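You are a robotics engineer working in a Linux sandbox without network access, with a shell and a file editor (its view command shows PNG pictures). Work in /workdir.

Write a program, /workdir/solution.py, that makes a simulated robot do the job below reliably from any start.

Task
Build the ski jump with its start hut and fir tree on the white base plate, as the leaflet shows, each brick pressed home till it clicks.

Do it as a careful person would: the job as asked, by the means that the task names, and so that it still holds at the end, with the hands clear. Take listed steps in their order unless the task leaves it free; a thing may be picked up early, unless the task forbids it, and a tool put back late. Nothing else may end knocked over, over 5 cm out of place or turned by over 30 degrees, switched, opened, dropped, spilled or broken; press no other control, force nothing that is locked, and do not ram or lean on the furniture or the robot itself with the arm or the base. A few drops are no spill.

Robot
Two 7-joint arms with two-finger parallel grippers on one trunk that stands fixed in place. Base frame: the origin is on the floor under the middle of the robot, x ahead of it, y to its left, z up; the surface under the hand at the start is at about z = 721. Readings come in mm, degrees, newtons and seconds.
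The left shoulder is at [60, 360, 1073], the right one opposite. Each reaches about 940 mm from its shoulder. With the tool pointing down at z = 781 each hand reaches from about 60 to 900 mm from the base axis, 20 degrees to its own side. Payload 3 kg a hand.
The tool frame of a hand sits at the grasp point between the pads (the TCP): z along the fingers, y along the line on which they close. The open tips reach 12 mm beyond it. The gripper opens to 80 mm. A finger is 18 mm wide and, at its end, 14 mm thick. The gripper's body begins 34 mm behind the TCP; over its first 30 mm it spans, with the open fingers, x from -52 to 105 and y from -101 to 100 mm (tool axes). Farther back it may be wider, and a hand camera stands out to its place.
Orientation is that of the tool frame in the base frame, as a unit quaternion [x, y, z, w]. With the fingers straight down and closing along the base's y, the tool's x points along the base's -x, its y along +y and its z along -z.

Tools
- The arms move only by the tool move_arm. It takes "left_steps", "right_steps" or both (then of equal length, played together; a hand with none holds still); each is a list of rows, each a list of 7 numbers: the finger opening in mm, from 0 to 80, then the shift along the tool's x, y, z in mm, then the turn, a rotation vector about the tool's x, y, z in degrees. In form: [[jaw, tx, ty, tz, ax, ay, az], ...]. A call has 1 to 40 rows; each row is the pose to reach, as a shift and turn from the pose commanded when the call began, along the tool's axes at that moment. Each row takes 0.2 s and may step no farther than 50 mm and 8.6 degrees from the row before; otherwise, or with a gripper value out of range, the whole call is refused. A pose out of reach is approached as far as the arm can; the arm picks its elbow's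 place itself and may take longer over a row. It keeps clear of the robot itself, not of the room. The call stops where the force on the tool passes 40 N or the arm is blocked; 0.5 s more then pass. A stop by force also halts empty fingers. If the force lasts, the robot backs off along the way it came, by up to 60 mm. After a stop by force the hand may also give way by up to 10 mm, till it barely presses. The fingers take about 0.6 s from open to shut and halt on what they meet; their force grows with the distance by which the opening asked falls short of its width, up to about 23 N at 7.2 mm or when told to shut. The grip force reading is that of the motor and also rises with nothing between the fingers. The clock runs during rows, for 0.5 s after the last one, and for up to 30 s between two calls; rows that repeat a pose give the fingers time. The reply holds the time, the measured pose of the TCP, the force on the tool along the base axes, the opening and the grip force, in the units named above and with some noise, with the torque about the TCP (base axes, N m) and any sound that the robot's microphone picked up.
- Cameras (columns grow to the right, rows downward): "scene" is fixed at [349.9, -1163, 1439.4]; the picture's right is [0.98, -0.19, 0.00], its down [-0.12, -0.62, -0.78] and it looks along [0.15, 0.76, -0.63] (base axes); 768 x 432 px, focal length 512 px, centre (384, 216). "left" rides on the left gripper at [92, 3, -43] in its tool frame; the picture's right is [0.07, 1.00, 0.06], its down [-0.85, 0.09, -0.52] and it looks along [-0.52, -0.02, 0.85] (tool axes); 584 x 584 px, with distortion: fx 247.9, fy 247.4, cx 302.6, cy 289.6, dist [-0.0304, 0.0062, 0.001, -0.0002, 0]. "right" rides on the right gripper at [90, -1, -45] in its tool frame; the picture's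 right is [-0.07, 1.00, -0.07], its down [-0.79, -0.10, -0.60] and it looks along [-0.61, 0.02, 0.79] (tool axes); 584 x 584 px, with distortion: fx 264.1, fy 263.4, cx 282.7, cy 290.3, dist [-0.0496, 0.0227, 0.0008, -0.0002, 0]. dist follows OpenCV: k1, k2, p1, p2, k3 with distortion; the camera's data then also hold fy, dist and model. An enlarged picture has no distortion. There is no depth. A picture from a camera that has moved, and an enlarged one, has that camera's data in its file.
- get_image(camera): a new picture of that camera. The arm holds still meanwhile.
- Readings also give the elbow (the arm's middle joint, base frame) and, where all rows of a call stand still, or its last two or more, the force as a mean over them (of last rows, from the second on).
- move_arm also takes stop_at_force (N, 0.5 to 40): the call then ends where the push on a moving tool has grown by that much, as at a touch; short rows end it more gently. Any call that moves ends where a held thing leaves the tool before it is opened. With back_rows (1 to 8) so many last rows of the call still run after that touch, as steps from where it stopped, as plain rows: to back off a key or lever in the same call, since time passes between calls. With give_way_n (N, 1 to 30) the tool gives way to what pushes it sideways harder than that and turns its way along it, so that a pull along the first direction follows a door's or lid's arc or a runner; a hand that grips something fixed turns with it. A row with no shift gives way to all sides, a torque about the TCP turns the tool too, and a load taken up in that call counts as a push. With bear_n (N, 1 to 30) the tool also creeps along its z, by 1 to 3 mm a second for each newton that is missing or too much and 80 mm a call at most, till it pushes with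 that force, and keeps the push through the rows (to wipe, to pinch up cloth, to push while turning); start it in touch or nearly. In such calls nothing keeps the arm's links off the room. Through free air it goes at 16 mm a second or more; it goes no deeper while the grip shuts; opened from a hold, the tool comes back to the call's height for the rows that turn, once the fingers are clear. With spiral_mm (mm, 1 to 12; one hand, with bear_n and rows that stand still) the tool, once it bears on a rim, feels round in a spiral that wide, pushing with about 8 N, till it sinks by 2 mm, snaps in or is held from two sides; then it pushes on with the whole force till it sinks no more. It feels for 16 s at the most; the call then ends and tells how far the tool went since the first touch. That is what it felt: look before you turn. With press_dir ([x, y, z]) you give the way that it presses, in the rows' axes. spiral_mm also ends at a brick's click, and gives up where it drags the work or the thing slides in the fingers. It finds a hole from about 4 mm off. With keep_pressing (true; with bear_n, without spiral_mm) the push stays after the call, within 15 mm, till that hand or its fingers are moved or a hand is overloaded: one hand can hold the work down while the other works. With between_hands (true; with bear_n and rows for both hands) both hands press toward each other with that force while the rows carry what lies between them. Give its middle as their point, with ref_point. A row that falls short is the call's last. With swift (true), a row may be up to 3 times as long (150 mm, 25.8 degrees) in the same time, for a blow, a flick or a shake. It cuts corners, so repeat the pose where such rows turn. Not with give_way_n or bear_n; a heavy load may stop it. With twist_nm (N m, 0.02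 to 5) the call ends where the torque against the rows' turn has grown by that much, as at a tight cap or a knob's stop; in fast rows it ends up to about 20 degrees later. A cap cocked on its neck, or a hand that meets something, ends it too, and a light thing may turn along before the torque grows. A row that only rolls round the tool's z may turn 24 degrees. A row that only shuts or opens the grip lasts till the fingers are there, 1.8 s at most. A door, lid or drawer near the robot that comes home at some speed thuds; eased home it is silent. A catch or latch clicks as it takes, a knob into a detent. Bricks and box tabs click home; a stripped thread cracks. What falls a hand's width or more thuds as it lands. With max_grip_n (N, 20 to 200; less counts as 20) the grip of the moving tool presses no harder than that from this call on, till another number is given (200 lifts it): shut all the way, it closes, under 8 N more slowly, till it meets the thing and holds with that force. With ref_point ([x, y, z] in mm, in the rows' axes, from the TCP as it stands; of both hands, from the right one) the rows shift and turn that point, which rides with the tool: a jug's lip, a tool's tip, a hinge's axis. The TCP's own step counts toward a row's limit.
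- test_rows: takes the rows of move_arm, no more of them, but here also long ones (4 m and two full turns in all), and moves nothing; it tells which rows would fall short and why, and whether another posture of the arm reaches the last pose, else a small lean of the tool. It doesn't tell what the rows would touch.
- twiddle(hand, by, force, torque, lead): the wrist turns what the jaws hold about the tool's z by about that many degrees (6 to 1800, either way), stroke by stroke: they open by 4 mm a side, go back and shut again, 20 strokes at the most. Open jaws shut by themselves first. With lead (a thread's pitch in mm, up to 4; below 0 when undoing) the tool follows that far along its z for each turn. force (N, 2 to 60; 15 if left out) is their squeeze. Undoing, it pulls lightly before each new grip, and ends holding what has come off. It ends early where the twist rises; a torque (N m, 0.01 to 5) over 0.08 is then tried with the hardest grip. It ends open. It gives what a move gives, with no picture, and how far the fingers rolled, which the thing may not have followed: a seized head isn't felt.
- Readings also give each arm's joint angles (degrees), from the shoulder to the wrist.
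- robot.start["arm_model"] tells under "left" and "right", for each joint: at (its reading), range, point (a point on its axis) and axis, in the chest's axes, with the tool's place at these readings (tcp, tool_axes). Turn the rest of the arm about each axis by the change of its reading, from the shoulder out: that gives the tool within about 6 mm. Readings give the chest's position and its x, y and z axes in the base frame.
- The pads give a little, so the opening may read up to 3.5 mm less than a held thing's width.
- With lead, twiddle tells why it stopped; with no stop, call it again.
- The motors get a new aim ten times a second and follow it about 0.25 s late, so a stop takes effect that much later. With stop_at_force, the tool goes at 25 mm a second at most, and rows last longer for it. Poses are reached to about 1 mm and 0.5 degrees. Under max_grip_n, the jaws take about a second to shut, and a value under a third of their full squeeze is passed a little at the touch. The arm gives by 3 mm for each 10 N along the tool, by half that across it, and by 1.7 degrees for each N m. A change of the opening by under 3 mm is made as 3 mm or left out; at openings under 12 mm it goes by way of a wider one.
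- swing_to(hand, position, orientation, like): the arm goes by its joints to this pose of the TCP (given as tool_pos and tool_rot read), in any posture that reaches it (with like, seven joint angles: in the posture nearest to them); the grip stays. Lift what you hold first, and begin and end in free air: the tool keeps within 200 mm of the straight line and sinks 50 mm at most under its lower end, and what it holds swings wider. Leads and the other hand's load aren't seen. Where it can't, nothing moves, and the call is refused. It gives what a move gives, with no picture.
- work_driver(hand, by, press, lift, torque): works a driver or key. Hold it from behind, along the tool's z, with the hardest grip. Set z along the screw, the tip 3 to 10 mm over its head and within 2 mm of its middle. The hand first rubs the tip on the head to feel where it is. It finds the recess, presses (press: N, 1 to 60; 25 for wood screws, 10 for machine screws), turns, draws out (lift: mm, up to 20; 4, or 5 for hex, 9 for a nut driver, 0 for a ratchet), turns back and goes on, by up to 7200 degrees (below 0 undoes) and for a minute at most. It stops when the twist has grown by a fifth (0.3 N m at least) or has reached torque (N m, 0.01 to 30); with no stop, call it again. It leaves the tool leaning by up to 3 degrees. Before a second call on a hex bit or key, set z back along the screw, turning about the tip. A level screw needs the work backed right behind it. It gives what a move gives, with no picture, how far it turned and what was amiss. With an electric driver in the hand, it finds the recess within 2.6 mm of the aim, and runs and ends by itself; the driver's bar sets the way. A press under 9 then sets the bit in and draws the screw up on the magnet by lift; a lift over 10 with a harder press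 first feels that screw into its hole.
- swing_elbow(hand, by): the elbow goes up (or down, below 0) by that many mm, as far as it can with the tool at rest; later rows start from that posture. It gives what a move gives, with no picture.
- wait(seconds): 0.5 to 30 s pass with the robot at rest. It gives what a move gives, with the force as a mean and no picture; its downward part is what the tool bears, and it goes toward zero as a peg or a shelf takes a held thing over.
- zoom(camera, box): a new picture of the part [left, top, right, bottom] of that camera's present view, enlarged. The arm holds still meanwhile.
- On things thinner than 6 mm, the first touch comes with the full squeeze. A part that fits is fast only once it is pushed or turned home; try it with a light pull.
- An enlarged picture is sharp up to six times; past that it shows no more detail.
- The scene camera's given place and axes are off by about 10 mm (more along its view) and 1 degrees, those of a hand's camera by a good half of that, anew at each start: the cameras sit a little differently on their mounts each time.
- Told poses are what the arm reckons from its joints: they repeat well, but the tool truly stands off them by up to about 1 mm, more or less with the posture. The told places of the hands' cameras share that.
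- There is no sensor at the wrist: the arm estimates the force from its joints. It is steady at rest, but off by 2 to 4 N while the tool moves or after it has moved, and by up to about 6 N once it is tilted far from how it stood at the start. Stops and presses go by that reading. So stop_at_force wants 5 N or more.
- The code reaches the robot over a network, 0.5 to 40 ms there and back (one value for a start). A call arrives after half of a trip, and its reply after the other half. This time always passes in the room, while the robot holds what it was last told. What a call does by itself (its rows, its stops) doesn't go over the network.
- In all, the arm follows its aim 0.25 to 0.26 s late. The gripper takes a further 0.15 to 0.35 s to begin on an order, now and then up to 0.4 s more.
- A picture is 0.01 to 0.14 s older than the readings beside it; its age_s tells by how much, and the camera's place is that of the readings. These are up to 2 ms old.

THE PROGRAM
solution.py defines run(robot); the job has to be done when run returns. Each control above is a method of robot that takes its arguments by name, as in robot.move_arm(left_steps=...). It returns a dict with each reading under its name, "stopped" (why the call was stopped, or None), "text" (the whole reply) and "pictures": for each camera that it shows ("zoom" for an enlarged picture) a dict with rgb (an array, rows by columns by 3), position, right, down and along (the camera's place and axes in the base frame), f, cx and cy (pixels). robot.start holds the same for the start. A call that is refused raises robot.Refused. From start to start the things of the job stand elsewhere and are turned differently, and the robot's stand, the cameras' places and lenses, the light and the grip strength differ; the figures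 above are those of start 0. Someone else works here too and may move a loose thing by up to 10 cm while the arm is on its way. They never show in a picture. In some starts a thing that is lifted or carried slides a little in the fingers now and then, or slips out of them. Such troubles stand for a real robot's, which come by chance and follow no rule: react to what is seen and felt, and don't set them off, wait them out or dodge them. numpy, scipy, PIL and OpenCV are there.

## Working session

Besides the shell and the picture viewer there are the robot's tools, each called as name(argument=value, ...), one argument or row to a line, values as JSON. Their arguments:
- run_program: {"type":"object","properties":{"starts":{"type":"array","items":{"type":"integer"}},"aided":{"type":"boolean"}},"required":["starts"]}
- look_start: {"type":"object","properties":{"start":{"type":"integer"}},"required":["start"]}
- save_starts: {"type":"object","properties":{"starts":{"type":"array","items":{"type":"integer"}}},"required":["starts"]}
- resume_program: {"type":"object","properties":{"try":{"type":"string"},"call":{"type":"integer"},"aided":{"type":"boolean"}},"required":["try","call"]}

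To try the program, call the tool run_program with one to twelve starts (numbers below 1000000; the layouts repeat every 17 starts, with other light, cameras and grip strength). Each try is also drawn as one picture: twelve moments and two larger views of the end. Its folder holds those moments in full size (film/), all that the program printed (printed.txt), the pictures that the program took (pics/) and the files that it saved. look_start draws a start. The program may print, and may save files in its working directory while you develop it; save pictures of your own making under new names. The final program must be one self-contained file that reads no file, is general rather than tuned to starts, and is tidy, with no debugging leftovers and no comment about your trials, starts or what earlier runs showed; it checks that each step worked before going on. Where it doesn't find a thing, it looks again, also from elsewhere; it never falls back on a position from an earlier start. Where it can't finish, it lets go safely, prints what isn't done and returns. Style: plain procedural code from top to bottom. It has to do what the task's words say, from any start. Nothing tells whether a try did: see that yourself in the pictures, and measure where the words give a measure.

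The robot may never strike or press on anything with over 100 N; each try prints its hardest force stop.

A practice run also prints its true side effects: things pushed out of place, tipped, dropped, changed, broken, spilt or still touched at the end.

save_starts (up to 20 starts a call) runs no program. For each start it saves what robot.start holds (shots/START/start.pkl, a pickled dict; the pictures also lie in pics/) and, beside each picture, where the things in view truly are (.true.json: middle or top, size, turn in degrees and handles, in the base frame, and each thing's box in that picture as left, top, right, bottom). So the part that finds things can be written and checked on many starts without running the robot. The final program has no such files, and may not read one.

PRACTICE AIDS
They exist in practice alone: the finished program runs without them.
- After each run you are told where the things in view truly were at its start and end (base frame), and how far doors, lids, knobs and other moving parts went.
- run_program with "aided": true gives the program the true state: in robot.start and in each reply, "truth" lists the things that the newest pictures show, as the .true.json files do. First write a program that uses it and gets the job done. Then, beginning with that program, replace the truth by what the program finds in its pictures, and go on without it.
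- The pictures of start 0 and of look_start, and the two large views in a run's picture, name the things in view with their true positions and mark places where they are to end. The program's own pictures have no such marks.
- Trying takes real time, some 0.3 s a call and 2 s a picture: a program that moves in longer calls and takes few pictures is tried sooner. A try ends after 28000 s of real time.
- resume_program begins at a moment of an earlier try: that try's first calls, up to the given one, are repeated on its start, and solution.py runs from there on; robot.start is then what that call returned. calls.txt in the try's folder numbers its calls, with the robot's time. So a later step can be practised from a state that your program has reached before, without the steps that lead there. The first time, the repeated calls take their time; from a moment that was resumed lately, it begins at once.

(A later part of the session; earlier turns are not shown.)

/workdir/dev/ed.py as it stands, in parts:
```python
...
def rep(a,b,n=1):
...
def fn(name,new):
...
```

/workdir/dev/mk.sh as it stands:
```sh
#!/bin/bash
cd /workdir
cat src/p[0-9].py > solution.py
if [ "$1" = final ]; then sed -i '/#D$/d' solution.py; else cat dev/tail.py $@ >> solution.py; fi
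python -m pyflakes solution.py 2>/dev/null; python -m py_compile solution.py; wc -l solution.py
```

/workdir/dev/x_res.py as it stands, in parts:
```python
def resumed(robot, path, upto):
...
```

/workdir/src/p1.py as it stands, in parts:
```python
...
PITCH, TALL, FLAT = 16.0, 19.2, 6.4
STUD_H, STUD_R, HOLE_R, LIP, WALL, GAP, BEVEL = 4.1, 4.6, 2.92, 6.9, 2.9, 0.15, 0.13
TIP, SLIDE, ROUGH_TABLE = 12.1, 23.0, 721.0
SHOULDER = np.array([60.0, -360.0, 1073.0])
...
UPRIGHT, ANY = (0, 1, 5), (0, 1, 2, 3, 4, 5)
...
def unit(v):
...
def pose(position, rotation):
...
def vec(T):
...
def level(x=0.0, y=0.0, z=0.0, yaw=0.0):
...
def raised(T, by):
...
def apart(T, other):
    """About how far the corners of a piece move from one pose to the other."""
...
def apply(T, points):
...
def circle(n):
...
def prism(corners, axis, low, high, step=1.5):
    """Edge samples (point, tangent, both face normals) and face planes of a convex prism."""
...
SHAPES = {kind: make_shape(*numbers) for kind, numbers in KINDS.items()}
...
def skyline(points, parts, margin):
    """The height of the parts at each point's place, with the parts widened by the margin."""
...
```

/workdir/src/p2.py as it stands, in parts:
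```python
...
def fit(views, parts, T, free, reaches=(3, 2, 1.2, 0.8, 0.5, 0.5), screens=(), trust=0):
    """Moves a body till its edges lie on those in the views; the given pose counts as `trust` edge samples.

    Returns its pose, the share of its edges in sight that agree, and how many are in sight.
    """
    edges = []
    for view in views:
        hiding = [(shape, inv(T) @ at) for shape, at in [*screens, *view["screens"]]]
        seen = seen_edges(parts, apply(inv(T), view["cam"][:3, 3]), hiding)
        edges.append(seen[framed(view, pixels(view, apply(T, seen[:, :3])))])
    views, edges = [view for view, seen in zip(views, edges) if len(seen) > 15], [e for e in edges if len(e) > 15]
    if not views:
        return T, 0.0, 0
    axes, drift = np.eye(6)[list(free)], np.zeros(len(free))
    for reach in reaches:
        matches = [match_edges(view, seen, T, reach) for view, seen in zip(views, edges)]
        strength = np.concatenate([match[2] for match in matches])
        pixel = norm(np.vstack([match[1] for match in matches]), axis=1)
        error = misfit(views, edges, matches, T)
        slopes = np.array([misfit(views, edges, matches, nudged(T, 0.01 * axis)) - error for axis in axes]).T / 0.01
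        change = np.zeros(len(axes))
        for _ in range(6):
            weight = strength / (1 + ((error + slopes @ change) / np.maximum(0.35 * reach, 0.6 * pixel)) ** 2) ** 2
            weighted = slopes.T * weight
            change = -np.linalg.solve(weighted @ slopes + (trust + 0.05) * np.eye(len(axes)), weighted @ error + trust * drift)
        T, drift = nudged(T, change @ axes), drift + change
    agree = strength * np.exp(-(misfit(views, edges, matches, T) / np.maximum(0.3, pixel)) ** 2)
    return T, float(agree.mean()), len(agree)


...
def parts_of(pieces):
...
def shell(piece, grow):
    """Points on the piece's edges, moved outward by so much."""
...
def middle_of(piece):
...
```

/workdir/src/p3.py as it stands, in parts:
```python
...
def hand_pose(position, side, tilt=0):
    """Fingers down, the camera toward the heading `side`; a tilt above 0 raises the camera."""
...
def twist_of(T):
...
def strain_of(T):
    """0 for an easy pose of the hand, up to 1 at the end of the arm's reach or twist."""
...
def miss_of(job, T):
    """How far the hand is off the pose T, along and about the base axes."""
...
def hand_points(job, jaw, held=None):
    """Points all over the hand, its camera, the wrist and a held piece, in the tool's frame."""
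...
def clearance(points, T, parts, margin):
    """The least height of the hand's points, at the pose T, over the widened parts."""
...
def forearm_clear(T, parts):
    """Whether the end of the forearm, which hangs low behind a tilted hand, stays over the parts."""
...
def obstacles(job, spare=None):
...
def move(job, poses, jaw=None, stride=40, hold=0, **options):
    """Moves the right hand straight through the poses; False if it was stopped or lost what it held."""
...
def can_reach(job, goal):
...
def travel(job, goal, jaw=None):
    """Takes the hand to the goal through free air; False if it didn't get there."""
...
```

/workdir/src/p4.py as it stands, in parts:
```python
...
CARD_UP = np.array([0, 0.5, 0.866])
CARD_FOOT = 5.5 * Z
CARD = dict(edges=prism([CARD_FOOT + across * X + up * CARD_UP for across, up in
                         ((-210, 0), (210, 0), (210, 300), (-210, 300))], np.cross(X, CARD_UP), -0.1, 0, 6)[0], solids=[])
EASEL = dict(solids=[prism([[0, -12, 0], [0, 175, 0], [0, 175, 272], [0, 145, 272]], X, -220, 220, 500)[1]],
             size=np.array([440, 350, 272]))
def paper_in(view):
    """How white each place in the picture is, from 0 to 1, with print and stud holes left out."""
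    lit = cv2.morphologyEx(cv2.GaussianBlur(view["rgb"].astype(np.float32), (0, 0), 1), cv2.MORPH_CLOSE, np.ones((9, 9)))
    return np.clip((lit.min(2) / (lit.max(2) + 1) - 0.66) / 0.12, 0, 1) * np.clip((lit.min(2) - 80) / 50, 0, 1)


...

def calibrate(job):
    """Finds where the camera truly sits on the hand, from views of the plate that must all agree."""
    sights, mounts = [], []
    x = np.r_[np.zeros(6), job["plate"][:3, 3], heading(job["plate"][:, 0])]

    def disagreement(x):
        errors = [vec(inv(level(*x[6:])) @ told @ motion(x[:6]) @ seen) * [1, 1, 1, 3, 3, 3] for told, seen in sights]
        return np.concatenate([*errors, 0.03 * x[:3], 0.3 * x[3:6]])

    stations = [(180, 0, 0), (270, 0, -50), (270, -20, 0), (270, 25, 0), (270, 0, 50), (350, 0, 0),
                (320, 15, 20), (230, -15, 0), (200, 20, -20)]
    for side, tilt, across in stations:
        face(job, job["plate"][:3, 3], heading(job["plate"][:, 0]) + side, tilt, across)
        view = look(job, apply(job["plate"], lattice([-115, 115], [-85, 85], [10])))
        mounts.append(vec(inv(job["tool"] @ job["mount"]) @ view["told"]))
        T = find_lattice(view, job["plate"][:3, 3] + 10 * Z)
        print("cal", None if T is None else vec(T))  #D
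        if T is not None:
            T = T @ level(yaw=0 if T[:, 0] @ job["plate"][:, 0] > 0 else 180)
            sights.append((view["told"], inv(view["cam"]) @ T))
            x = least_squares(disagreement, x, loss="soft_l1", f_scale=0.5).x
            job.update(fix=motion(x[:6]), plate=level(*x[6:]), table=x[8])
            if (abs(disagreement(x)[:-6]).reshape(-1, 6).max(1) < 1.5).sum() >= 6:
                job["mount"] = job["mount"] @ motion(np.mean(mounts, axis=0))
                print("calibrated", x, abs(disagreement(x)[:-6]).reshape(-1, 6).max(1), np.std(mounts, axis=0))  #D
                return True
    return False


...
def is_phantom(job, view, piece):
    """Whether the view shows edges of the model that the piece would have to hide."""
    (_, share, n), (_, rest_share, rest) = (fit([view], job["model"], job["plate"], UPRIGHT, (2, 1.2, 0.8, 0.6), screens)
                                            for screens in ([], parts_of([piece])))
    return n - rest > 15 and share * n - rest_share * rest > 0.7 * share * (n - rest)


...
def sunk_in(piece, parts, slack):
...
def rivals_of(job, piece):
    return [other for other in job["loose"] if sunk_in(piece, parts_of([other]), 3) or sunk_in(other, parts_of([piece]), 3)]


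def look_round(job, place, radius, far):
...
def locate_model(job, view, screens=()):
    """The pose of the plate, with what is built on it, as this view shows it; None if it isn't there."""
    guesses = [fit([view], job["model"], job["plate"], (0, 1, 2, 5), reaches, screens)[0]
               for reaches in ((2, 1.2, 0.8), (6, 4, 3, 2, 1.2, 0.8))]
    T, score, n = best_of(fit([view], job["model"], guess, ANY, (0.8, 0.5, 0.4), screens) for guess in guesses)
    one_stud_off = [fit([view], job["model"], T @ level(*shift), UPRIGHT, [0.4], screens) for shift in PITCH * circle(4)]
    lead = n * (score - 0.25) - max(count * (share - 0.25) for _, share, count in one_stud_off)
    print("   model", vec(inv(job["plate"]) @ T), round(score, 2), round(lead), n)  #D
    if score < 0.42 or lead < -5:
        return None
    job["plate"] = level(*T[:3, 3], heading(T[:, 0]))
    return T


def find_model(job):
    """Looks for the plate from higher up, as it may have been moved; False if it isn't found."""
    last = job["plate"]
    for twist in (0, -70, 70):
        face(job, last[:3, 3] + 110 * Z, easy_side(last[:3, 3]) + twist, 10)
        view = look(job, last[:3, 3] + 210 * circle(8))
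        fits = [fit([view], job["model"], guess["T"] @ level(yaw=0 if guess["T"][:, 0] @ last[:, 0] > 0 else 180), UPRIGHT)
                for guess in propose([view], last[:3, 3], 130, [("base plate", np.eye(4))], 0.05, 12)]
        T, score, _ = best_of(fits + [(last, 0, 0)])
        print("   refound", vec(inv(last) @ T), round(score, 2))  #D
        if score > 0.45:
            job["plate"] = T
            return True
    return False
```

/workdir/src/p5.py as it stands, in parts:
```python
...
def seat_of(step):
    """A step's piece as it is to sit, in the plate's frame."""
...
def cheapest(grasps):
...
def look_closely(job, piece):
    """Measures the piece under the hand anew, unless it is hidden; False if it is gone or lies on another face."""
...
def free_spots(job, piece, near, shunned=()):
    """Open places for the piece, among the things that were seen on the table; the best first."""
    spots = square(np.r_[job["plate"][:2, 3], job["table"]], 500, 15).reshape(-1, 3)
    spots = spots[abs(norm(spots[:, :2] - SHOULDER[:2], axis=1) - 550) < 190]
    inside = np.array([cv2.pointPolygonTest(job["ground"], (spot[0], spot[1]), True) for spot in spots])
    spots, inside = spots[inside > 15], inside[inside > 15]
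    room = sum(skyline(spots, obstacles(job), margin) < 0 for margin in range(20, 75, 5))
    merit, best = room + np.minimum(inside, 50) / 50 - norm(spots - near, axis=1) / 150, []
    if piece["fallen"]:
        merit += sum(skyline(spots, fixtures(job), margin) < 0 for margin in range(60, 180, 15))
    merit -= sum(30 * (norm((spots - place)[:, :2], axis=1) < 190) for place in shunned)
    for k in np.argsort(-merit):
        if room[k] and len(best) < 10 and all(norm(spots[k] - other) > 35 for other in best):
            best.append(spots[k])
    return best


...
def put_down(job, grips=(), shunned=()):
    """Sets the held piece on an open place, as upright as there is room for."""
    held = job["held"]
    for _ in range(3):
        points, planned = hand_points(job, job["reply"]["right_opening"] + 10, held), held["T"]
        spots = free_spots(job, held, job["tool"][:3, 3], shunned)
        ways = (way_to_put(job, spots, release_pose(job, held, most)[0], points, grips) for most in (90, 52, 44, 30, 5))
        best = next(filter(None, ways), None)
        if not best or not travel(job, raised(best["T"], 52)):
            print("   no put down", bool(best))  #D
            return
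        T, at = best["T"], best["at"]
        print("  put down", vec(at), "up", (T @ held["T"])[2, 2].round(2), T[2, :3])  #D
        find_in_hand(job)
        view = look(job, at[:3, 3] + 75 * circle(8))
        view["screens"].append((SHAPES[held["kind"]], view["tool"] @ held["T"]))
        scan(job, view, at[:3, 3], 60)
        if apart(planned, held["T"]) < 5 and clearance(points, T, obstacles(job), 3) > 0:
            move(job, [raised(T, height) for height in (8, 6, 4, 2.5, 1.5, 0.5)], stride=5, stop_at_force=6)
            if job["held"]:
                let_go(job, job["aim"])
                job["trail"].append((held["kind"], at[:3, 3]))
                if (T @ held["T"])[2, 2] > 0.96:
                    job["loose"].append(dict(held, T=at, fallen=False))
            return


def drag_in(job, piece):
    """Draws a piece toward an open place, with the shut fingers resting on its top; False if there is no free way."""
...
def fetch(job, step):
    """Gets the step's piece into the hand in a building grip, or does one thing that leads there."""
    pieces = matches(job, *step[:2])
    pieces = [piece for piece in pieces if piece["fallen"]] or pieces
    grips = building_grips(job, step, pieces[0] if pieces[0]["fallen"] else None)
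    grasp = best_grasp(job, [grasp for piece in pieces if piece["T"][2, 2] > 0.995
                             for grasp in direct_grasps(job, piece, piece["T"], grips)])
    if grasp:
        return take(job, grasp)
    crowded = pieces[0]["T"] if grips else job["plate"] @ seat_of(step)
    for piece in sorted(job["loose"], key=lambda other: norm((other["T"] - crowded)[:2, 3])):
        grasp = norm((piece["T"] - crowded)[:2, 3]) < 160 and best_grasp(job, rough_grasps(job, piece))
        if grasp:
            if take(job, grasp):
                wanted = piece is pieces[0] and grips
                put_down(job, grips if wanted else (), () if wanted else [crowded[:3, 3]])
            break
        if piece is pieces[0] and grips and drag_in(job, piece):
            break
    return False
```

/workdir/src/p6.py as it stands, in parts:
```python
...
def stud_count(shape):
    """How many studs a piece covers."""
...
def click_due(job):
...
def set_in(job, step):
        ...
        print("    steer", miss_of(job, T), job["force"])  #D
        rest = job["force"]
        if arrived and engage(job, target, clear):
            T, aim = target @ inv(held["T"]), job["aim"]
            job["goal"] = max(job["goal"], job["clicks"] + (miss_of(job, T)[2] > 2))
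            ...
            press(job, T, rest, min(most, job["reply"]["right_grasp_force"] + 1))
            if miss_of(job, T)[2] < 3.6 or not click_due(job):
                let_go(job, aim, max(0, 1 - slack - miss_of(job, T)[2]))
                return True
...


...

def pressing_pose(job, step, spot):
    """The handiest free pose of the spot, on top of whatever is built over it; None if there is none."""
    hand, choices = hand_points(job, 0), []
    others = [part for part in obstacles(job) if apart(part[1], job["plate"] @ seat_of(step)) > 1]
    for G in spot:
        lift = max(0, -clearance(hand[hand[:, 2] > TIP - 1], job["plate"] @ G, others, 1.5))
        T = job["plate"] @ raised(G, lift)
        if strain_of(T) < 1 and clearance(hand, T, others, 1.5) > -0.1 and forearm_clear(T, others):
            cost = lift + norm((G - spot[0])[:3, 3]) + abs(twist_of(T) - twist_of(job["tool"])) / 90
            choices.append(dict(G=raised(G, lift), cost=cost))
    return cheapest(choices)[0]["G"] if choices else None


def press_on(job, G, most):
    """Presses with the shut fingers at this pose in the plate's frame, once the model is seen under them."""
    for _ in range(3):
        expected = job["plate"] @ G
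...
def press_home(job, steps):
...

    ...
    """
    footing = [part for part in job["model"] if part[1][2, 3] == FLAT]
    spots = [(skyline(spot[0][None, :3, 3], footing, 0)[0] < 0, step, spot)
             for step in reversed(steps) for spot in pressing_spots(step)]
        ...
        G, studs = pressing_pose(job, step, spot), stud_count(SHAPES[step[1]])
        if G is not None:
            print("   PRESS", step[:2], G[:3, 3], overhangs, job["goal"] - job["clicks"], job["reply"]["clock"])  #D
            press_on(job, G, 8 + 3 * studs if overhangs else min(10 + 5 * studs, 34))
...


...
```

```bash
cd /workdir && cat > /tmp/e4.py <<'EOF'
exec(open('/workdir/dev/ed.py').read())
fn('pressing_pose', '''
def pressing_pose(job, step, spot):
    """The handiest free pose of the spot, on top of whatever is built over it; None if there is none."""
    hand, choices = hand_points(job, 0), []
    others = [part for part in obstacles(job) if apart(part[1], job["plate"] @ seat_of(step)) > 1]
    for G in spot:
        tips = apply(job["plate"] @ G, hand[hand[:, 2] > TIP - 1])
        covers = skyline(tips, others, 1.5) - tips[:, 2]
        lift = max(0, covers.max())
        T = job["plate"] @ raised(G, lift)
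        steady = lift == 0 or np.mean(covers > lift - STUD_H - 1) > 0.45
        if steady and strain_of(T) < 1 and clearance(hand, T, others, 1.5) > -0.1 and forearm_clear(T, others):
            cost = lift + norm((G - spot[0])[:3, 3]) + abs(twist_of(T) - twist_of(job["tool"])) / 90
            choices.append(dict(G=raised(G, lift), cost=cost))
    return cheapest(choices)[0]["G"] if choices else None
''')
rep('''    footing = [part for part in job["model"] if part[1][2, 3] == FLAT]
''','''    footing, pressed = [part for part in job["model"] if part[1][2, 3] == FLAT], []
''')
rep('''        if G is not None:
            print("   PRESS"''','''        if G is not None and all(norm(G[:3, 3] - place) > 6 for place in pressed):
            pressed.append(G[:3, 3])
            print("   PRESS"''')
# long lines
rep('''            change = -np.linalg.solve(weighted @ slopes + (trust + 0.05) * np.eye(len(axes)), weighted @ error + trust * drift)
''','''            stiffness = weighted @ slopes + (trust + 0.05) * np.eye(len(axes))
            change = -np.linalg.solve(stiffness, weighted @ error + trust * drift)
''')
rep('''CARD_FOOT = 5.5 * Z
CARD = dict(edges=prism([CARD_FOOT + across * X + up * CARD_UP for across, up in
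                         ((-210, 0), (210, 0), (210, 300), (-210, 300))], np.cross(X, CARD_UP), -0.1, 0, 6)[0], solids=[])
''','''CARD_CORNERS = [5.5 * Z + across * X + up * CARD_UP for across, up in ((-210, 0), (210, 0), (210, 300), (-210, 300))]
CARD = dict(edges=prism(CARD_CORNERS, np.cross(X, CARD_UP), -0.1, 0, 6)[0], solids=[])
''')
rep('''    lit = cv2.morphologyEx(cv2.GaussianBlur(view["rgb"].astype(np.float32), (0, 0), 1), cv2.MORPH_CLOSE, np.ones((9, 9)))
''','''    smooth = cv2.GaussianBlur(view["rgb"].astype(np.float32), (0, 0), 1)
    lit = cv2.morphologyEx(smooth, cv2.MORPH_CLOSE, np.ones((9, 9)))
''')
rep('''    (_, share, n), (_, rest_share, rest) = (fit([view], job["model"], job["plate"], UPRIGHT, (2, 1.2, 0.8, 0.6), screens)
                                            for screens in ([], parts_of([piece])))
''','''    _, share, n = fit([view], job["model"], job["plate"], UPRIGHT, (2, 1.2, 0.8, 0.6))
    _, rest_share, rest = fit([view], job["model"], job["plate"], UPRIGHT, (2, 1.2, 0.8, 0.6), parts_of([piece]))
''')
rep('''    return [other for other in job["loose"] if sunk_in(piece, parts_of([other]), 3) or sunk_in(other, parts_of([piece]), 3)]
''','''    return [other for other in job["loose"]
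            if sunk_in(piece, parts_of([other]), 3) or sunk_in(other, parts_of([piece]), 3)]
''')
rep('''    one_stud_off = [fit([view], job["model"], T @ level(*shift), UPRIGHT, [0.4], screens) for shift in PITCH * circle(4)]
''','''    one_stud_off = [fit([view], job["model"], T @ level(*by), UPRIGHT, [0.4], screens) for by in PITCH * circle(4)]
''')
rep('''        fits = [fit([view], job["model"], guess["T"] @ level(yaw=0 if guess["T"][:, 0] @ last[:, 0] > 0 else 180), UPRIGHT)
''','''        fits = [fit([view], job["model"], turned_like(guess["T"], last), UPRIGHT)
''')
rep('''            T = T @ level(yaw=0 if T[:, 0] @ job["plate"][:, 0] > 0 else 180)
            sights.append((view["told"], inv(view["cam"]) @ T))
''','''            sights.append((view["told"], inv(view["cam"]) @ turned_like(T, job["plate"])))
''')
rep('''def calibrate(job):''','''def turned_like(T, other):
    """Of the plate's two poses that look the same, the one nearer to the other pose."""
    return T @ level(yaw=0 if T[:, 0] @ other[:, 0] > 0 else 180)


def calibrate(job):''')
EOF
python /tmp/e4.py; dev/mk.sh; awk 'length>120 && !/#D$/ {print FILENAME": "FNR": "$0}' src/p*.py; cp -r src bak/src_037; cat dev/cn; cat dev/stress.py; dev/cn 036_start103 8;  awk '/^STEP/{n++} n==11||n==14' runs/036_start113/printed.txt | grep -v '^ *at ' | cut -c1-130 | awk '/press /{p=$0; next} {if(p) print p; p=""; print}' | head -90
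```

```text
1622 solution.py
src/p5.py: 52:                 grasps.append(dict(piece=piece, G=level(yaw=turn) @ G, held=inv(G), width=width, jaw=room[0], cost=cost))
#!/usr/bin/env python
import sys,re
d,k=sys.argv[1],int(sys.argv[2])
c=[float(l.split()[-1]) for l in open(f'/workdir/runs/{d}/printed.txt') if l.startswith('STEP')][k]
C=[(int(a),float(b),x) for a,b,x in re.findall(r'(\d+) ([\d.]+) s (\w+)',open(f'/workdir/runs/{d}/calls.txt').read())]
print(max(a for a in C if a[1]<=c+.051 and a[2]=='move_arm'))

_set_in = set_in
_dropped = set()
def set_in(job, step):
    k = len(job["model"]) - 1
    rng = np.random.default_rng([k, int(job["lens"]["f"] * 1000)])
    if k not in _dropped and rng.random() < 0.3:
        _dropped.add(k)
        hover = raised(job["plate"] @ seat_of(step) @ inv(job["held"]["T"]), 28)
        path = route(job, hover, 40)
        n = max(1, int(round(len(path) * rng.uniform(0.15, 1.0) ** 0.6)))
        tilt = rng.choice([0, 0, 25, 40])
        move(job, path[:n], hold=1)
        T = raised(job["aim"], tilt / 2) @ motion([0, 0, 0, 0, tilt, 0])
        move(job, [T], hold=1)
        print("   INJECT", n, len(path), tilt, apply(inv(job["plate"]), T[:3, 3]))
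        if job["held"]:
            job["trail"].append((job["held"]["kind"], job["tool"][:3, 3]))
        job["held"] = None
        move(job, [T], job["reply"]["right_opening"] + 6, hold=3)
        return False
    return _set_in(job, step)
(238, 321.6, 'move_arm')
STEP ('red', 'window', 1, 3.5, 10, 0) 408.5
  take window [ 693.   -505.02  715.75    0.      0.    117.54] twist -5 cost 1.49 jaw 46 up [ 0.  0. -1.]
   seen [-0.21  0.34 -0.04  0.    0.    0.06] 0.85 73 48
   down [-0.2  -0.71 -0.38 -0.17  0.2  -0.28] [ 0.9 -1.   1.6]
   shut 31.6 32.8 [ 1.1 -1.2  1.6]
   model [-0.26 -0.52  0.1  -0.04 -0.    0.  ] 0.84 453 1498
   in hand [ 0.48 -0.14  0.03 -0.2  -0.3   0.09] 0.87 1
   slack 4.5 side -90 twist 14 [40.6, 19.2, -34.5, 138.8, 24.0, 27.3, -75.8]
    steer [ 0.04 -1.1   5.9  -0.28 -0.18 -0.02] [2.1 0.3 0.8]
    dab [-0.16 -0.7   3.6   0.14 -0.2  -0.02] [-0.1 -0.3  9. ] aim [-0.02  0.55]
    press -2.6 [ 0.14 -0.5   3.4   0.29 -0.24 -0.03] [-2.2 -1.4 15. ]
   unload [ 2.2 -0.5  1.8]
   model [ 0.23  0.05  0.27 -0.18  0.04 -0.04] 0.71 423 1558
   seated [ 0.37  2.06  1.56 -1.94  0.06  1.49] 0.28
   refound [ 0.12 -0.19  0.    0.    0.   -0.05] 0.77
   model [-0.27  0.15 -0.27 -0.25  0.09  0.06] 0.78 350 1629
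   seated [ 0.    0.1   2.66 -0.72  0.47  0.3 ] 0.22
   refound [ 0.21  0.15  0.    0.    0.   -0.08] 0.78
   model [ 0.06 -0.25  0.25 -0.14 -0.14  0.07] 0.82 454 1723
   seated [-2.63 -0.8   5.16 -1.14  0.02 -0.17] 0.53
   PRESS ('red', 'window', 1, 3.5, 10, 0) False 445.9
   model [-0.21  0.06  0.03 -0.1  -0.16  0.04] 0.73 252 1405
    press -14.8 [ -0.96  -0.94 -14.82  -0.36  -0.03   0.02] [0.2 0.3 0.4]
   model [-0.18  0.09 -0.06 -0.09 -0.17  0.01] 0.74 324 1458
   seated [-0.19  0.07 -0.52 -0.65  1.5   0.58] 0.4
   PRESS ('red', 'window', 1, 3.5, 10, 0) False 460.6
   model [-0.08 -0.19  0.03 -0.1  -0.16 -0.  ] 0.72 261 1413
    press -14.8 [  1.62  -0.57 -14.58  -0.25  -0.06  -0.09] [0.8 0.6 1.6]
   model [ 0.21  0.21 -0.31 -0.09 -0.14  0.01] 0.74 315 1469
   seated [ 0.02 -0.3  -0.82 -1.35  1.63  0.32] 0.39
   refound [ 0.42  0.13  0.    0.    0.   -0.11] 0.78
   model [-0.24 -0.26  0.19 -0.18 -0.12  0.08] 0.8 394 1667
   seated [-0.54  0.01  0.87 -0.47 -0.66 -0.19] 0.33
   refound [-0.03  0.06  0.    0.    0.   -0.09] 0.78
   refound [-0.08  0.02  0.    0.    0.   -0.01] 0.81
search [ 541.87 -323.25  715.75]
   fallen [ 539. -355.  797.] [-0.47 -0.88  0.02] 0.89 63
  take window [ 548.42 -337.69  796.34   88.95  -15.31  -28.91] twist 17 cost 1.27 jaw 45 up [-0.45  0.15 -0.88]
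   seen [-0.06 -0.15 -0.07  0.09 -0.05 -0.11] 0.79 37 9
   down [ 0.44 -0.81 -0.49  0.13  0.37 -0.25] [ 0.3 -0.7  1.2]
   shut 30.4 32.7 [1.5 0.7 1.2]
  put down [ 467.76 -167.42  715.75    0.      0.     60.  ] up 1.0 [ 0.87  0.   -0.48]
   in hand [ 1.09 -2.24 -1.03 -3.15 -1.45 -0.28] 0.91 1
   unload [ 2.8 -0.7  2.9]
   swung [5.0, 8.4, -5.4, 104.5, 1.0, 67.4, -45.5]
  take window [ 467.76 -167.42  715.75    0.      0.     60.  ] twist 80 cost 1.38 jaw 46 up [ 0.  0. -1.]
   seen [-1.05  0.05 -0.11  0.    0.   -0.01] 0.85 73 41
   down [ 1.48  0.75  1.14 -0.02  0.36 -0.21] [ 1.4 -1.4  0.7]
   shut 31.6 33.3 [ 1.6 -1.3  0.5]
   model [ 0.48  0.   -0.27 -0.23 -0.05  0.05] 0.8 456 1510
   in hand [ 0.35 -0.27  0.35  0.24  0.05  0.  ] 0.84 1
   slack 2.9 side -90 twist 14 [11.7, 15.7, -8.0, 139.8, 5.1, 24.3, -62.9]
    steer [ 1.02 -0.52  5.33 -0.31 -0.2   0.28] [ 0.6 -0.8  2.8]
    dab [ 0.42 -0.82  4.23 -0.21 -0.14  0.38] [-1.9 -1.9 10.3] aim [-0.51  0.26]
   in hand [ 0.03 -0.09  0.01 -0.2  -0.03 -0.27] 0.83 1
    dab [ 0.42 -0.12  2.53 -0.11 -0.08 -0.14] [-0.1 -0.6  5.9] aim [-0.72  0.67]
    press -1.0 [ 0.82  0.05  1.34 -0.25 -0.11 -0.41] [-0.7  0.3  2.9]
   heard click 
    press -2.8 [ 0.62  0.05 -0.16 -0.25 -0.11 -0.41] [0.  1.3 4.9]
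   unload [0.7 0.1 3.7]
   model [-0.16 -0.31 -0.14 -0.24 -0.02 -0.03] 0.81 514 1553
   seated [-0.    0.26 -0.27  0.03 -0.1   0.1 ] 0.91
STEP ('black', '2x4 plate', 1, 2, 16, 90) 622.0
  take 2x4 plate [ 339.03 -126.06  715.75    0.      0.    104.38] twist 19 cost 1.27 jaw 46 up [ 0.  0. -1.]
   seen [ 0.74 -0.23 -0.23  0.    0.   -0.05] 0.78 127 47
   STOP 630.8 stopped in row 14 (right hand): the force on the tool changed by as much as was asked; the commanded pose now lies o
  take 2x4 plate [ 339.06 -125.28  715.52    0.      0.    104.33] twist 109 cost 1.69 jaw 78 up [ 0.  0. -1.]
   seen [ 0.42 -0.1   0.23  0.    0.   -0.07] 0.83 142 42
   down [ 0.39  2.32  0.36 -0.14  0.21 -0.45] [ 2.  -0.7  1.8]
   shut 62.8 32.8 [ 2.1 -0.8  1.7]
   model [-0.11  0.01  0.17 -0.06 -0.24 -0.01] 0.86 599 1505
   in hand [-0.35 -0.22 -0.11 -0.1   0.05 -0.07] 0.77 1
   slack 42.9 side -180 twist -74 [12.3, 9.8, -11.1, 141.8, 3.7, 28.6, 25.5]
    steer [ 2.14 -0.62  6.69 -0.07  0.04  0.57] [ 0.7 -0.3  0.7]
    dab [ 1.94 -0.02  3.79 -0.07  0.04  0.07] [-1.9 -0.4  7.6] aim [-1.07  0.31]
   in hand [ 0.    0.01 -0.    0.06 -0.05  0.08] 0.73 1
    dab [ 1.34 -0.02  3.79 -0.04  0.15  0.09] [-1.  -0.9  7.6] aim [-2.04  0.32]
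   in hand [ 0.   -0.02 -0.    0.    0.02 -0.02] 0.74 1
    dab [ 0.54 -0.12  3.79 -0.1  -0.07 -0.05] [-1.1  0.   7.8] aim [-2.7   0.34]
   model [ 0.09 -0.14 -0.31 -0.09 -0.24 -0.01] 0.88 611 1510
   in hand [-0.02 -0.01 -0.02  0.08  0.08 -0.12] 0.75 1
   slack 43.0 side -180 twist -74 [15.2, 9.9, -13.9, 141.8, 4.8, 28.4, 24.8]
    steer [ 2.73 -0.15  6.56 -0.06  0.06  0.38] [ 0.5 -1.1  2.4]
    dab [ 1.73 -0.55  4.26  0.06  0.03  0.38] [-0.2  0.2  8.2] aim [-1.36  0.07]
   in hand [ 0.01  0.03  0.03 -0.04 -0.07  0.1 ] 0.72 1
    dab [ 0.53  0.35  4.06 -0.08 -0.05  0.04] [-2.6 -0.8  9.5] aim [-2.23  0.35]
   in hand [-0.    0.    0.    0.04 -0.02  0.03] 0.75 1
    dab [-0.17 -0.25  3.36  0.08 -0.33  0.04] [-0.2  0.3  5.9] aim [-2.49  0.17]
    press -0.7 [-0.11 -0.24  2.89  0.17 -0.37  0.17] [-2.   1.2  7.8]
   unload [1.4 0.  1.6]
```

```bash
cd /workdir && cat > /tmp/e5.py <<'EOF'
exec(open('/workdir/dev/ed.py').read())
rep('''                grasps.append(dict(piece=piece, G=level(yaw=turn) @ G, held=inv(G), width=width, jaw=room[0], cost=cost))
''','''                grasps.append(dict(piece=piece, G=inv(at) @ T, held=inv(G), width=width, jaw=room[0], cost=cost))
''')
rep('''            if miss_of(job, T)[2] < 3.6 or not click_due(job):''','''            if miss_of(job, T)[2] < (3.6 if stud_count(shape) > 2 else 2.5) or not click_due(job):''')
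EOF
python /tmp/e5.py; cat > dev/x_drag.py <<'EOF'
def _run(robot):
    job = resumed(robot, "036_start103/job00.pkl", 0); job.update(clicks=0, goal=0)
    for piece in sorted(job["loose"], key=lambda p: -norm(p["T"][:2, 3] - SHOULDER[:2]))[:7]:
        b = piece["T"]; t = __import__("time").process_time()
        r = drag_in(job, piece)
        print("RES", piece["kind"], round(norm(b[:2, 3] - SHOULDER[:2])), r, __import__("time").process_time() - t)
        if r: print(look_closely(job, piece), vec(piece["T"]) - vec(b))
EOF
dev/mk.sh dev/x_res.py dev/x_drag.py; dev/cn 036_start103 0
```

```text
1668 solution.py
(37, 63.6, 'move_arm')
```

resume_program(
  try="036_start103",
  call=37,
)

```text
start 103: the program ran to its end; ended at 117 s after 31 calls; force stops 2, the hardest at 40 N; side effects: none; picture: runs/037_start103/film.png
truly, at the start (base frame, mm): white base plate middle [625.0, -280.0, 730.0], turned 139.0 degrees; grey two-by-four brick middle [363.0, -89.0, 737.0], turned 115.0 degrees; grey two-by-two brick middle [452.0, -278.0, 737.0], turned 144.0 degrees; blue two-by-three sloped brick middle [797.0, -569.0, 737.0], turned -114.0 degrees; red two-by-four brick middle [389.0, -33.0, 737.0], turned -46.0 degrees; blue two-by-three sloped brick middle [673.0, -496.0, 737.0], turned 131.0 degrees; grey two-by-two brick middle [537.0, -36.0, 737.0], turned 152.0 degrees; blue two-by-three sloped brick middle [709.0, -574.0, 737.0], turned -37.0 degrees; blue one-by-two building tile middle [475.0, -133.0, 728.0], turned -49.0 degrees; orange two-by-two sloped brick middle [847.0, -454.0, 737.0], turned 156.0 degrees; yellow three-by-four building plate middle [926.0, -470.0, 730.0], turned -45.0 degrees; red one-by-two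 window frame middle [657.0, -434.0, 746.0], turned -49.0 degrees; red one-by-two window frame middle [506.0, -85.0, 746.0], turned 138.0 degrees; black two-by-four building plate middle [303.0, -111.0, 730.0], turned -66.0 degrees; brown two-by-two brick middle [456.0, -22.0, 737.0], turned -26.0 degrees; red two-by-two sloped brick middle [525.0, -174.0, 737.0], turned 127.0 degrees
truly, at the end (base frame, mm): white base plate middle [625.0, -280.0, 730.0], turned 139.0 degrees; grey two-by-four brick middle [363.0, -89.0, 737.0], turned 115.0 degrees; grey two-by-two brick middle [452.0, -278.0, 737.0], turned 144.0 degrees; blue two-by-three sloped brick middle [789.0, -493.0, 737.0], turned -109.0 degrees; red two-by-four brick middle [389.0, -33.0, 737.0], turned -46.0 degrees; blue two-by-three sloped brick middle [673.0, -496.0, 737.0], turned 131.0 degrees; grey two-by-two brick middle [537.0, -36.0, 737.0], turned 152.0 degrees; blue two-by-three sloped brick middle [731.0, -501.0, 737.0], turned -43.0 degrees; blue one-by-two building tile middle [475.0, -133.0, 728.0], turned -49.0 degrees; orange two-by-two sloped brick middle [846.0, -454.0, 737.0], turned 158.0 degrees; yellow three-by-four building plate middle [926.0, -470.0, 730.0], turned -45.0 degrees; red one-by-two window frame middle [657.0, -434.0, 746.0], turned -49.0 degrees; red one-by-two window frame middle [506.0, -85.0, 746.0], turned 138.0 degrees; black two-by-four building plate middle [303.0, -111.0, 730.0], turned -66.0 degrees; brown two-by-two brick middle [456.0, -22.0, 737.0], turned -26.0 degrees; red two-by-two sloped brick middle [525.0, -174.0, 737.0], turned 127.0 degrees
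```

```bash
cd /workdir && cut -c1-210 runs/037_start103/printed.txt | grep -v "^ *$"
```

```text
RES 3x4 plate 874 False 0.07156930000000006
  drag round brick [ 889.14 -577.88  746.99] [-53.95  59.07  -0.  ] 134.72251378871994 [ 0.71  0.   -0.71] 0.2777861082491411
     at [ 886. -579.  804.] off [-0.8 -1.9  1.9 -0.1 -0.2 -0.1] tw 135 [ -36.   75.   28.   60.  -76.   11. -132.]
   seen [0.06 0.09 0.02 0.   0.   0.01] 0.08 -26 -21
RES round brick 857 True 0.6046977499999999
False [0. 0. 0. 0. 0. 0.]
RES 2x2 slope 808 False 0.056502339999999984
  drag 2x2 slope [ 847.58 -452.92  746.99] [-76.92 -22.    -0.  ] 96.97651905037014 [ 0.26  0.   -0.97] 0
     at [ 850. -459.  803.] off [-1.3 -1.8  2.  -0.1  0.1 -0.2] tw 97 [ -28.   68.   36.   64.  -55.   52. -116.]
   seen [0.   0.84 0.16 0.   0.   0.31] 0.93 71 -7
   STOP 77.4 stopped in row 17 (right hand): the force on the tool changed by as much as was asked; the commanded pose now lies on the row's line, as far along as the tool got [ 852.7 -456.5  762. ] [-3.5 -1.1 
   STOP 78.5 stopped in row 3 (right hand): the force on the tool passed its limit at 40 N (the readings are from after the stop); the commanded pose is now the measured one [ 850.2 -458.4  762.2] [-1.6 -1.   0
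RES 2x2 slope 793 True 0.7963987200000002
   gone 2x2 slope [ 770.31 -475.69]
False [-77.26 -22.76   0.16   0.     0.     0.31]
  drag 2x3 slope [ 797.64 -568.13  746.99] [-10.92  79.25  -0.  ] 61.15615630084778 [ 0.26  0.   -0.97] 0
     at [ 798. -573.  801.] off [-0.   0.9  0.2 -0.1 -0.1  0.2] tw 61 [-31.  62.  27.  67. -47.  58. -81.]
   seen [ 0.9  -0.02  0.05  0.    0.    0.19] 0.86 61 -19
   STOP 87.4 stopped in row 16 (right hand): the force on the tool changed by as much as was asked; the commanded pose now lies on the row's line, as far along as the tool got [ 798.1 -572.6  757.2] [-2.7  0.5 
RES 2x3 slope 766 True 0.6382816099999999
   gone 2x3 slope [ 786.33 -489.69]
   new 2x3 slope [ 790. -493. -109.] 0.91 -140 0.93 []
False [-11.31  78.44   0.05   0.     0.     0.19]
  drag 4x4 plate [ 735.02 -384.68  734.19] [-26.75 -75.39  -0.  ] -117.90601663924352 [ 0.  0. -1.] 0
     at [ 735. -384.  786.] off [ 0.2  1.1 -0.4  0.1 -0.1 -0.2] tw -118 [-12.  46.  11.  96. -12.  40.  80.]
   seen [-0.96 -0.2  -0.34  0.    0.   -0.07] 0.85 252 79
   STOP 102.0 stopped in row 16 (right hand): the force on the tool changed by as much as was asked; the commanded pose now lies on the row's line, as far along as the tool got [ 735.5 -383.9  747.3] [-2.1  1. 
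   STOP 105.0 stopped in row 13 (right hand): the force on the tool passed its limit at 40 N (the readings are from after the stop); the commanded pose is now the measured one [ 708.9 -455.8  747.2] [-2.5 -0.8 
RES 4x4 plate 694 True 0.8868678489999997
   seen [ 0.32  0.37 -0.04  0.    0.    0.12] 0.26 -36 -27
False [-27.41 -76.12  -0.34   0.     0.    -0.07]
  drag 2x3 slope [ 710.16 -573.15  746.99] [24.98 76.   -0.  ] -116.84858397381869 [ 0.  0. -1.] 0
     at [ 710. -574.  799.] off [ 0.3 -0.5 -0.1  0.2  0.1  0.2] tw -117 [-23.  45.   5.  94.  -6.  42.  75.]
   seen [-0.33 -0.22 -0.15  0.    0.   -0.06] 0.9 88 -19
   STOP 113.1 stopped in row 16 (right hand): the force on the tool changed by as much as was asked; the commanded pose now lies on the row's line, as far along as the tool got [ 711.2 -573.8  755.7] [-1.7 -0.7
RES 2x3 slope 684 True 0.6153692399999997
   seen [-0.73 -3.95 -0.19  0.    0.   -5.68] 0.86 81 -28
True [21.62 73.31 -0.35  0.    0.   -5.75]
```

```bash
cd /workdir && cat > /tmp/e6.py <<'EOF'
exec(open('/workdir/dev/ed.py').read())
rep('''        if room[k] and len(best) < 10 and all(norm(spots[k] - other) > 35 for other in best):
''','''        if room[k] and len(best) < 30 and all(norm(spots[k] - other) > 35 for other in best):
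''')
rep('''job["tool"][:3, 3], shunned)
''','''job["tool"][:3, 3], shunned)[:10]
''')
fn('drag_in','''
def way_to_drag(job, piece):
    """A pose of the shut fingers on the piece's top, and the stages of a free way toward an open place; or None."""
    body, hand, others = shell(piece, 0), hand_points(job, 0), obstacles(job, piece)
    top = np.r_[middle_of(piece)[:2], body[:, 2].max()]
    inward = unit((SHOULDER - top) * [1, 1, 0]) * max(0, SHAPES[piece["kind"]]["size"][1] / 2 - np.ptp(body[:, 2]) - 3)
    touches = [hand_pose(top + inward, side, tilt) @ level(9 * np.sign(tilt), 0, -TIP)
               for tilt in TILTS for side in range(0, 360, 15)]
    touches = sorted((T for T in touches if strain_of(T) < 1), key=strain_of)
    for spot in free_spots(job, piece, top):
        stages = [level(*far * unit(spot[:2] - top[:2])) for far in range(0, 51, 10)]
        if skyline(np.vstack([apply(stage, body) for stage in stages[1:]]), others, 2).max() < 0:
            for T in touches:
                way = [stage @ T for stage in stages]
                if all(clearance(hand, at, others, 3) > 8 and forearm_clear(at, others) for at in way):
                    if can_reach(job, T):
                        return T, stages
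    return None


def drag(job, piece, T, stages):
    """Draws the piece over the table, with the shut fingers resting on it."""
    print("  drag", piece["kind"], T[:3, 3], stages[-1][:2, 3], round(twist_of(T)), T[2, :3], round(strain_of(T), 2))  #D
    if travel(job, raised(T, 45), 80) and look_closely(job, piece):
        move(job, [job["aim"]], 0)
        move(job, [raised(T, 5), raised(T, -7)], stride=3, stop_at_force=6)
        move(job, [stage @ raised(job["tool"], -1.5) for stage in stages], stride=5)
        piece["T"] = level(*miss_of(job, T)[:2]) @ piece["T"]
        move(job, [raised(job["aim"], 45)], stride=15)
        move(job, [job["aim"]], 80)
        look_closely(job, piece)
''')
rep('''        if piece is pieces[0] and grips and drag_in(job, piece):
            break
''','''        way = piece is pieces[0] and grips and way_to_drag(job, piece)
        if way:
            drag(job, piece, *way)
            break
''')
EOF
python /tmp/e6.py; cat > dev/x_drag.py <<'EOF'
def _run(robot):
    job = resumed(robot, "036_start103/job00.pkl", 0); job.update(clicks=0, goal=0)
    for piece in sorted(job["loose"], key=lambda p: -norm(p["T"][:2, 3] - SHOULDER[:2]))[:7]+[p for p in job["loose"] if "plate" in p["kind"]]:
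        b = piece["T"]; t = __import__("time").process_time()
        if not any(p is piece for p in job["loose"]): piece = next(p for p in job["loose"] if p["kind"] == piece["kind"]); b = piece["T"]
        r = way_to_drag(job, piece)
        if r: drag(job, piece, *r)
        print("RES", piece["kind"], round(norm(b[:2, 3] - SHOULDER[:2])), bool(r), __import__("time").process_time() - t, vec(piece["T"]) - vec(b))
EOF
dev/mk.sh dev/x_res.py dev/x_drag.py
```

```text
1678 solution.py
```

resume_program(
  try="036_start103",
  call=37,
)

```text
start 103: the program ran to its end; ended at 223 s after 93 calls; force stops 0; side effects: none; picture: runs/038_start103/film.png
truly, at the start (base frame, mm): white base plate middle [625.0, -280.0, 730.0], turned 139.0 degrees; grey two-by-four brick middle [363.0, -89.0, 737.0], turned 115.0 degrees; grey two-by-two brick middle [452.0, -278.0, 737.0], turned 144.0 degrees; blue two-by-three sloped brick middle [797.0, -569.0, 737.0], turned -114.0 degrees; red two-by-four brick middle [389.0, -33.0, 737.0], turned -46.0 degrees; blue two-by-three sloped brick middle [673.0, -496.0, 737.0], turned 131.0 degrees; grey two-by-two brick middle [537.0, -36.0, 737.0], turned 152.0 degrees; blue two-by-three sloped brick middle [709.0, -574.0, 737.0], turned -37.0 degrees; blue one-by-two building tile middle [475.0, -133.0, 728.0], turned -49.0 degrees; orange two-by-two sloped brick middle [847.0, -454.0, 737.0], turned 156.0 degrees; yellow three-by-four building plate middle [926.0, -470.0, 730.0], turned -45.0 degrees; red one-by-two window frame middle [657.0, -434.0, 746.0], turned -49.0 degrees; red one-by-two window frame middle [506.0, -85.0, 746.0], turned 138.0 degrees; black two-by-four building plate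 middle [303.0, -111.0, 730.0], turned -66.0 degrees; brown two-by-two brick middle [456.0, -22.0, 737.0], turned -26.0 degrees; red two-by-two sloped brick middle [525.0, -174.0, 737.0], turned 127.0 degrees
truly, at the end (base frame, mm): white base plate middle [625.0, -280.0, 730.0], turned 139.0 degrees; grey two-by-four brick middle [363.0, -89.0, 737.0], turned 115.0 degrees; red two-by-four brick middle [389.0, -33.0, 737.0], turned -46.0 degrees; blue two-by-three sloped brick middle [673.0, -496.0, 737.0], turned 131.0 degrees; grey two-by-two brick middle [537.0, -36.0, 737.0], turned 152.0 degrees; blue two-by-three sloped brick middle [721.0, -526.0, 737.0], turned -38.0 degrees; blue one-by-two building tile middle [475.0, -133.0, 728.0], turned -49.0 degrees; orange two-by-two sloped brick middle [878.0, -371.0, 737.0], turned 115.0 degrees; yellow three-by-four building plate middle [834.0, -431.0, 730.0], turned -53.0 degrees; red one-by-two window frame middle [506.0, -85.0, 746.0], turned 138.0 degrees; black two-by-four building plate middle [337.0, -145.0, 730.0], turned -66.0 degrees; brown two-by-two brick middle [456.0, -22.0, 737.0], turned -26.0 degrees; red two-by-two sloped brick middle [550.0, -136.0, 737.0], turned 127.0 degrees; red two-by-two sloped brick middle [779.0, -612.0, 737.0], turned -41.0 degrees; green four-by-four building plate middle [772.0, -380.0, 730.0], turned -54.0 degrees; green two-by-two brick middle [437.0, -206.0, 737.0], turned 142.0 degrees
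```

```bash
cd /workdir && sed 's/stopped in row.*\(limit\|asked\).*got\|stopped in row.*\(limit\).*one/\1\2/' runs/038_start103/printed.txt | cut -c1-150 | grep -v "^ *$\|^ *at "
```

```text
  drag 3x4 plate [ 917.58 -468.31  749.26] [-32.58  37.93] 142 [ 0.57  0.   -0.82] 0.65
   seen [-0.6   0.32  0.24  0.    0.   -0.01] 0.94 236 65
   STOP 75.8 asked [ 918.  -468.   750.4] [-3.9 -1.8  1.1]
   gone 2x2 slope [ 847.58 -452.92]
   seen [-0.78 -0.05  0.19  0.    0.   -0.59] 0.93 232 65
RES 3x4 plate 874 True 1.72409416 [-30.8   36.53   0.43   0.     0.    -0.6 ]
  drag round brick [ 887.03 -577.31  761.91] [-36.24  34.44] 135 [ 0.71  0.   -0.71] 0.28
   seen [-0.88 -0.06  0.01  0.    0.   -0.14] 0.89 72 12
   STOP 90.2 asked [ 887.5 -577.4  761.6] [-2.7 -2.1 -0.1]
   seen [-1.87 -1.   -0.02  0.    0.   -1.95] 0.84 63 9
RES round brick 857 True 1.1179688789999997 [-34.82  31.34  -0.01   0.     0.    -2.09]
  drag 2x2 slope [ 815.15 -655.2   761.76] [-33.43  37.18] 96 [ 0.42  0.   -0.91] 0
   seen [-0.37 -0.72 -0.21  0.    0.    0.24] 0.9 79 -8
   seen [-3.7   1.95  0.05  0.    0.   -1.03] 0.9 79 -10
RES 2x2 slope 808 True 1.21307381 [-34.36  40.66  -0.15   0.     0.    -0.8 ]
  drag 2x2 slope [ 526.03 -173.3   759.09] [26.84 42.18] 113 [ 0.  0. -1.] 0
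   seen [ 0.5   0.45  0.22  0.    0.   -0.14] 0.8 49 -9
   STOP 120.8 asked [ 526.7 -173.4  760.6] [-1.5 -0.9 -0.6]
   seen [-1.64  4.58  0.01  0.    0.    0.36] 0.81 51 -11
RES 2x2 slope 502 True 1.2063556990000004 [24.22 37.96  0.23  0.    0.    0.21]
  drag 2x3 slope [ 797.41 -574.66  761.01] [-6.63 49.56] 61 [ 0.26  0.   -0.97] 0
   seen [ 0.17 -0.13 -0.15  0.    0.    0.02] 0.86 62 -14
   seen [ 0.73 -0.4   0.08  0.    0.    1.93] 0.86 65 -22
RES 2x3 slope 766 True 1.2074982289999996 [-6.56 48.75 -0.07  0.    0.    1.95]
  drag 4x4 plate [ 735.02 -384.68  746.29] [ 22.37 -44.72] -118 [ 0.  0. -1.] 0
   seen [-1.19  0.05 -0.31  0.    0.   -0.06] 0.85 250 79
   STOP 154.5 asked [ 735.5 -384.5  747.2] [-1.8 -1.1  2.2]
   gone 4x4 plate [ 776.2  -430.13]
   new 4x4 plate [ 774. -427.   36.] 0.77 127 0.72 []
RES 4x4 plate 694 True 1.6444852389999998 [ 22.79 -44.78  -0.31   0.     0.    -0.06]
  drag 2x3 slope [ 710.16 -573.15  759.09] [11.99 48.54] -117 [ 0.  0. -1.] 0
   seen [-0.29 -0.62 -0.24  0.    0.   -0.09] 0.91 85 -20
   STOP 169.3 asked [ 711.2 -573.1  755.6] [-2.8 -0.7  0.7]
   seen [-0.52 -1.23  0.18  0.    0.   -0.71] 0.92 94 -17
RES 2x3 slope 684 True 1.1859037690000012 [11.57 46.97 -0.07  0.    0.   -0.8 ]
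  drag 4x4 plate [ 755.3  -424.81  746.29] [-1.65 49.97] -115 [ 0.  0. -1.] 0
   seen [ 0.07 -0.59 -0.31  0.    0.   -0.01] 0.85 256 83
   STOP 183.6 asked [ 755.9 -424.7  747.2] [-1.7 -0.4  0.8]
   seen [-1.7  -1.86 -0.14  0.    0.   -0.14] 0.84 248 77
RES 4x4 plate 717 True 1.5808444690000005 [-0.68 47.17 -0.45  0.    0.   -0.16]
  drag 3x4 plate [ 888.74 -431.53  749.49] [-49.78   4.68] -25 [-0.45  0.   -0.89] 0.07
   new 2x2 slope [ 884. -379.  129.] 0.84 5 0.95 []
   seen [ 0.35  0.41 -0.5   0.    0.   -0.19] 0.88 198 51
   STOP 199.9 asked [ 889.9 -431.8  749.7] [-3.9 -1.1 -1.2]
   gone 3x4 plate [ 847.89 -427.99]
   gone 2x2 slope [ 884.35 -378.79]
   new 3x4 plate [ 835. -430.  127.] 0.9 34 0.92 []
   new 2x2 slope [ 879. -370.  115.] 0.81 7 0.96 []
RES 3x4 plate 840 True 1.632772848 [-48.78   5.09  -0.5    0.     0.    -0.19]
  drag 2x4 plate [ 302.47 -111.54  746.29] [ 34.79 -35.91] 89 [ 0.  0. -1.] 0
   seen [ 0.43  0.52  0.16  0.    0.   -0.14] 0.77 109 40
   STOP 217.7 asked [ 302.4 -111.5  747.7] [-1.2 -0.1  1.1]
   seen [2.23 0.68 0.18 0.   0.   0.17] 0.8 118 42
RES 2x4 plate 350 True 1.269755588999999 [ 32.38 -34.     0.34   0.     0.     0.04]
```

```bash
cd /workdir && dev/mk.sh
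```

```text
1631 solution.py
```

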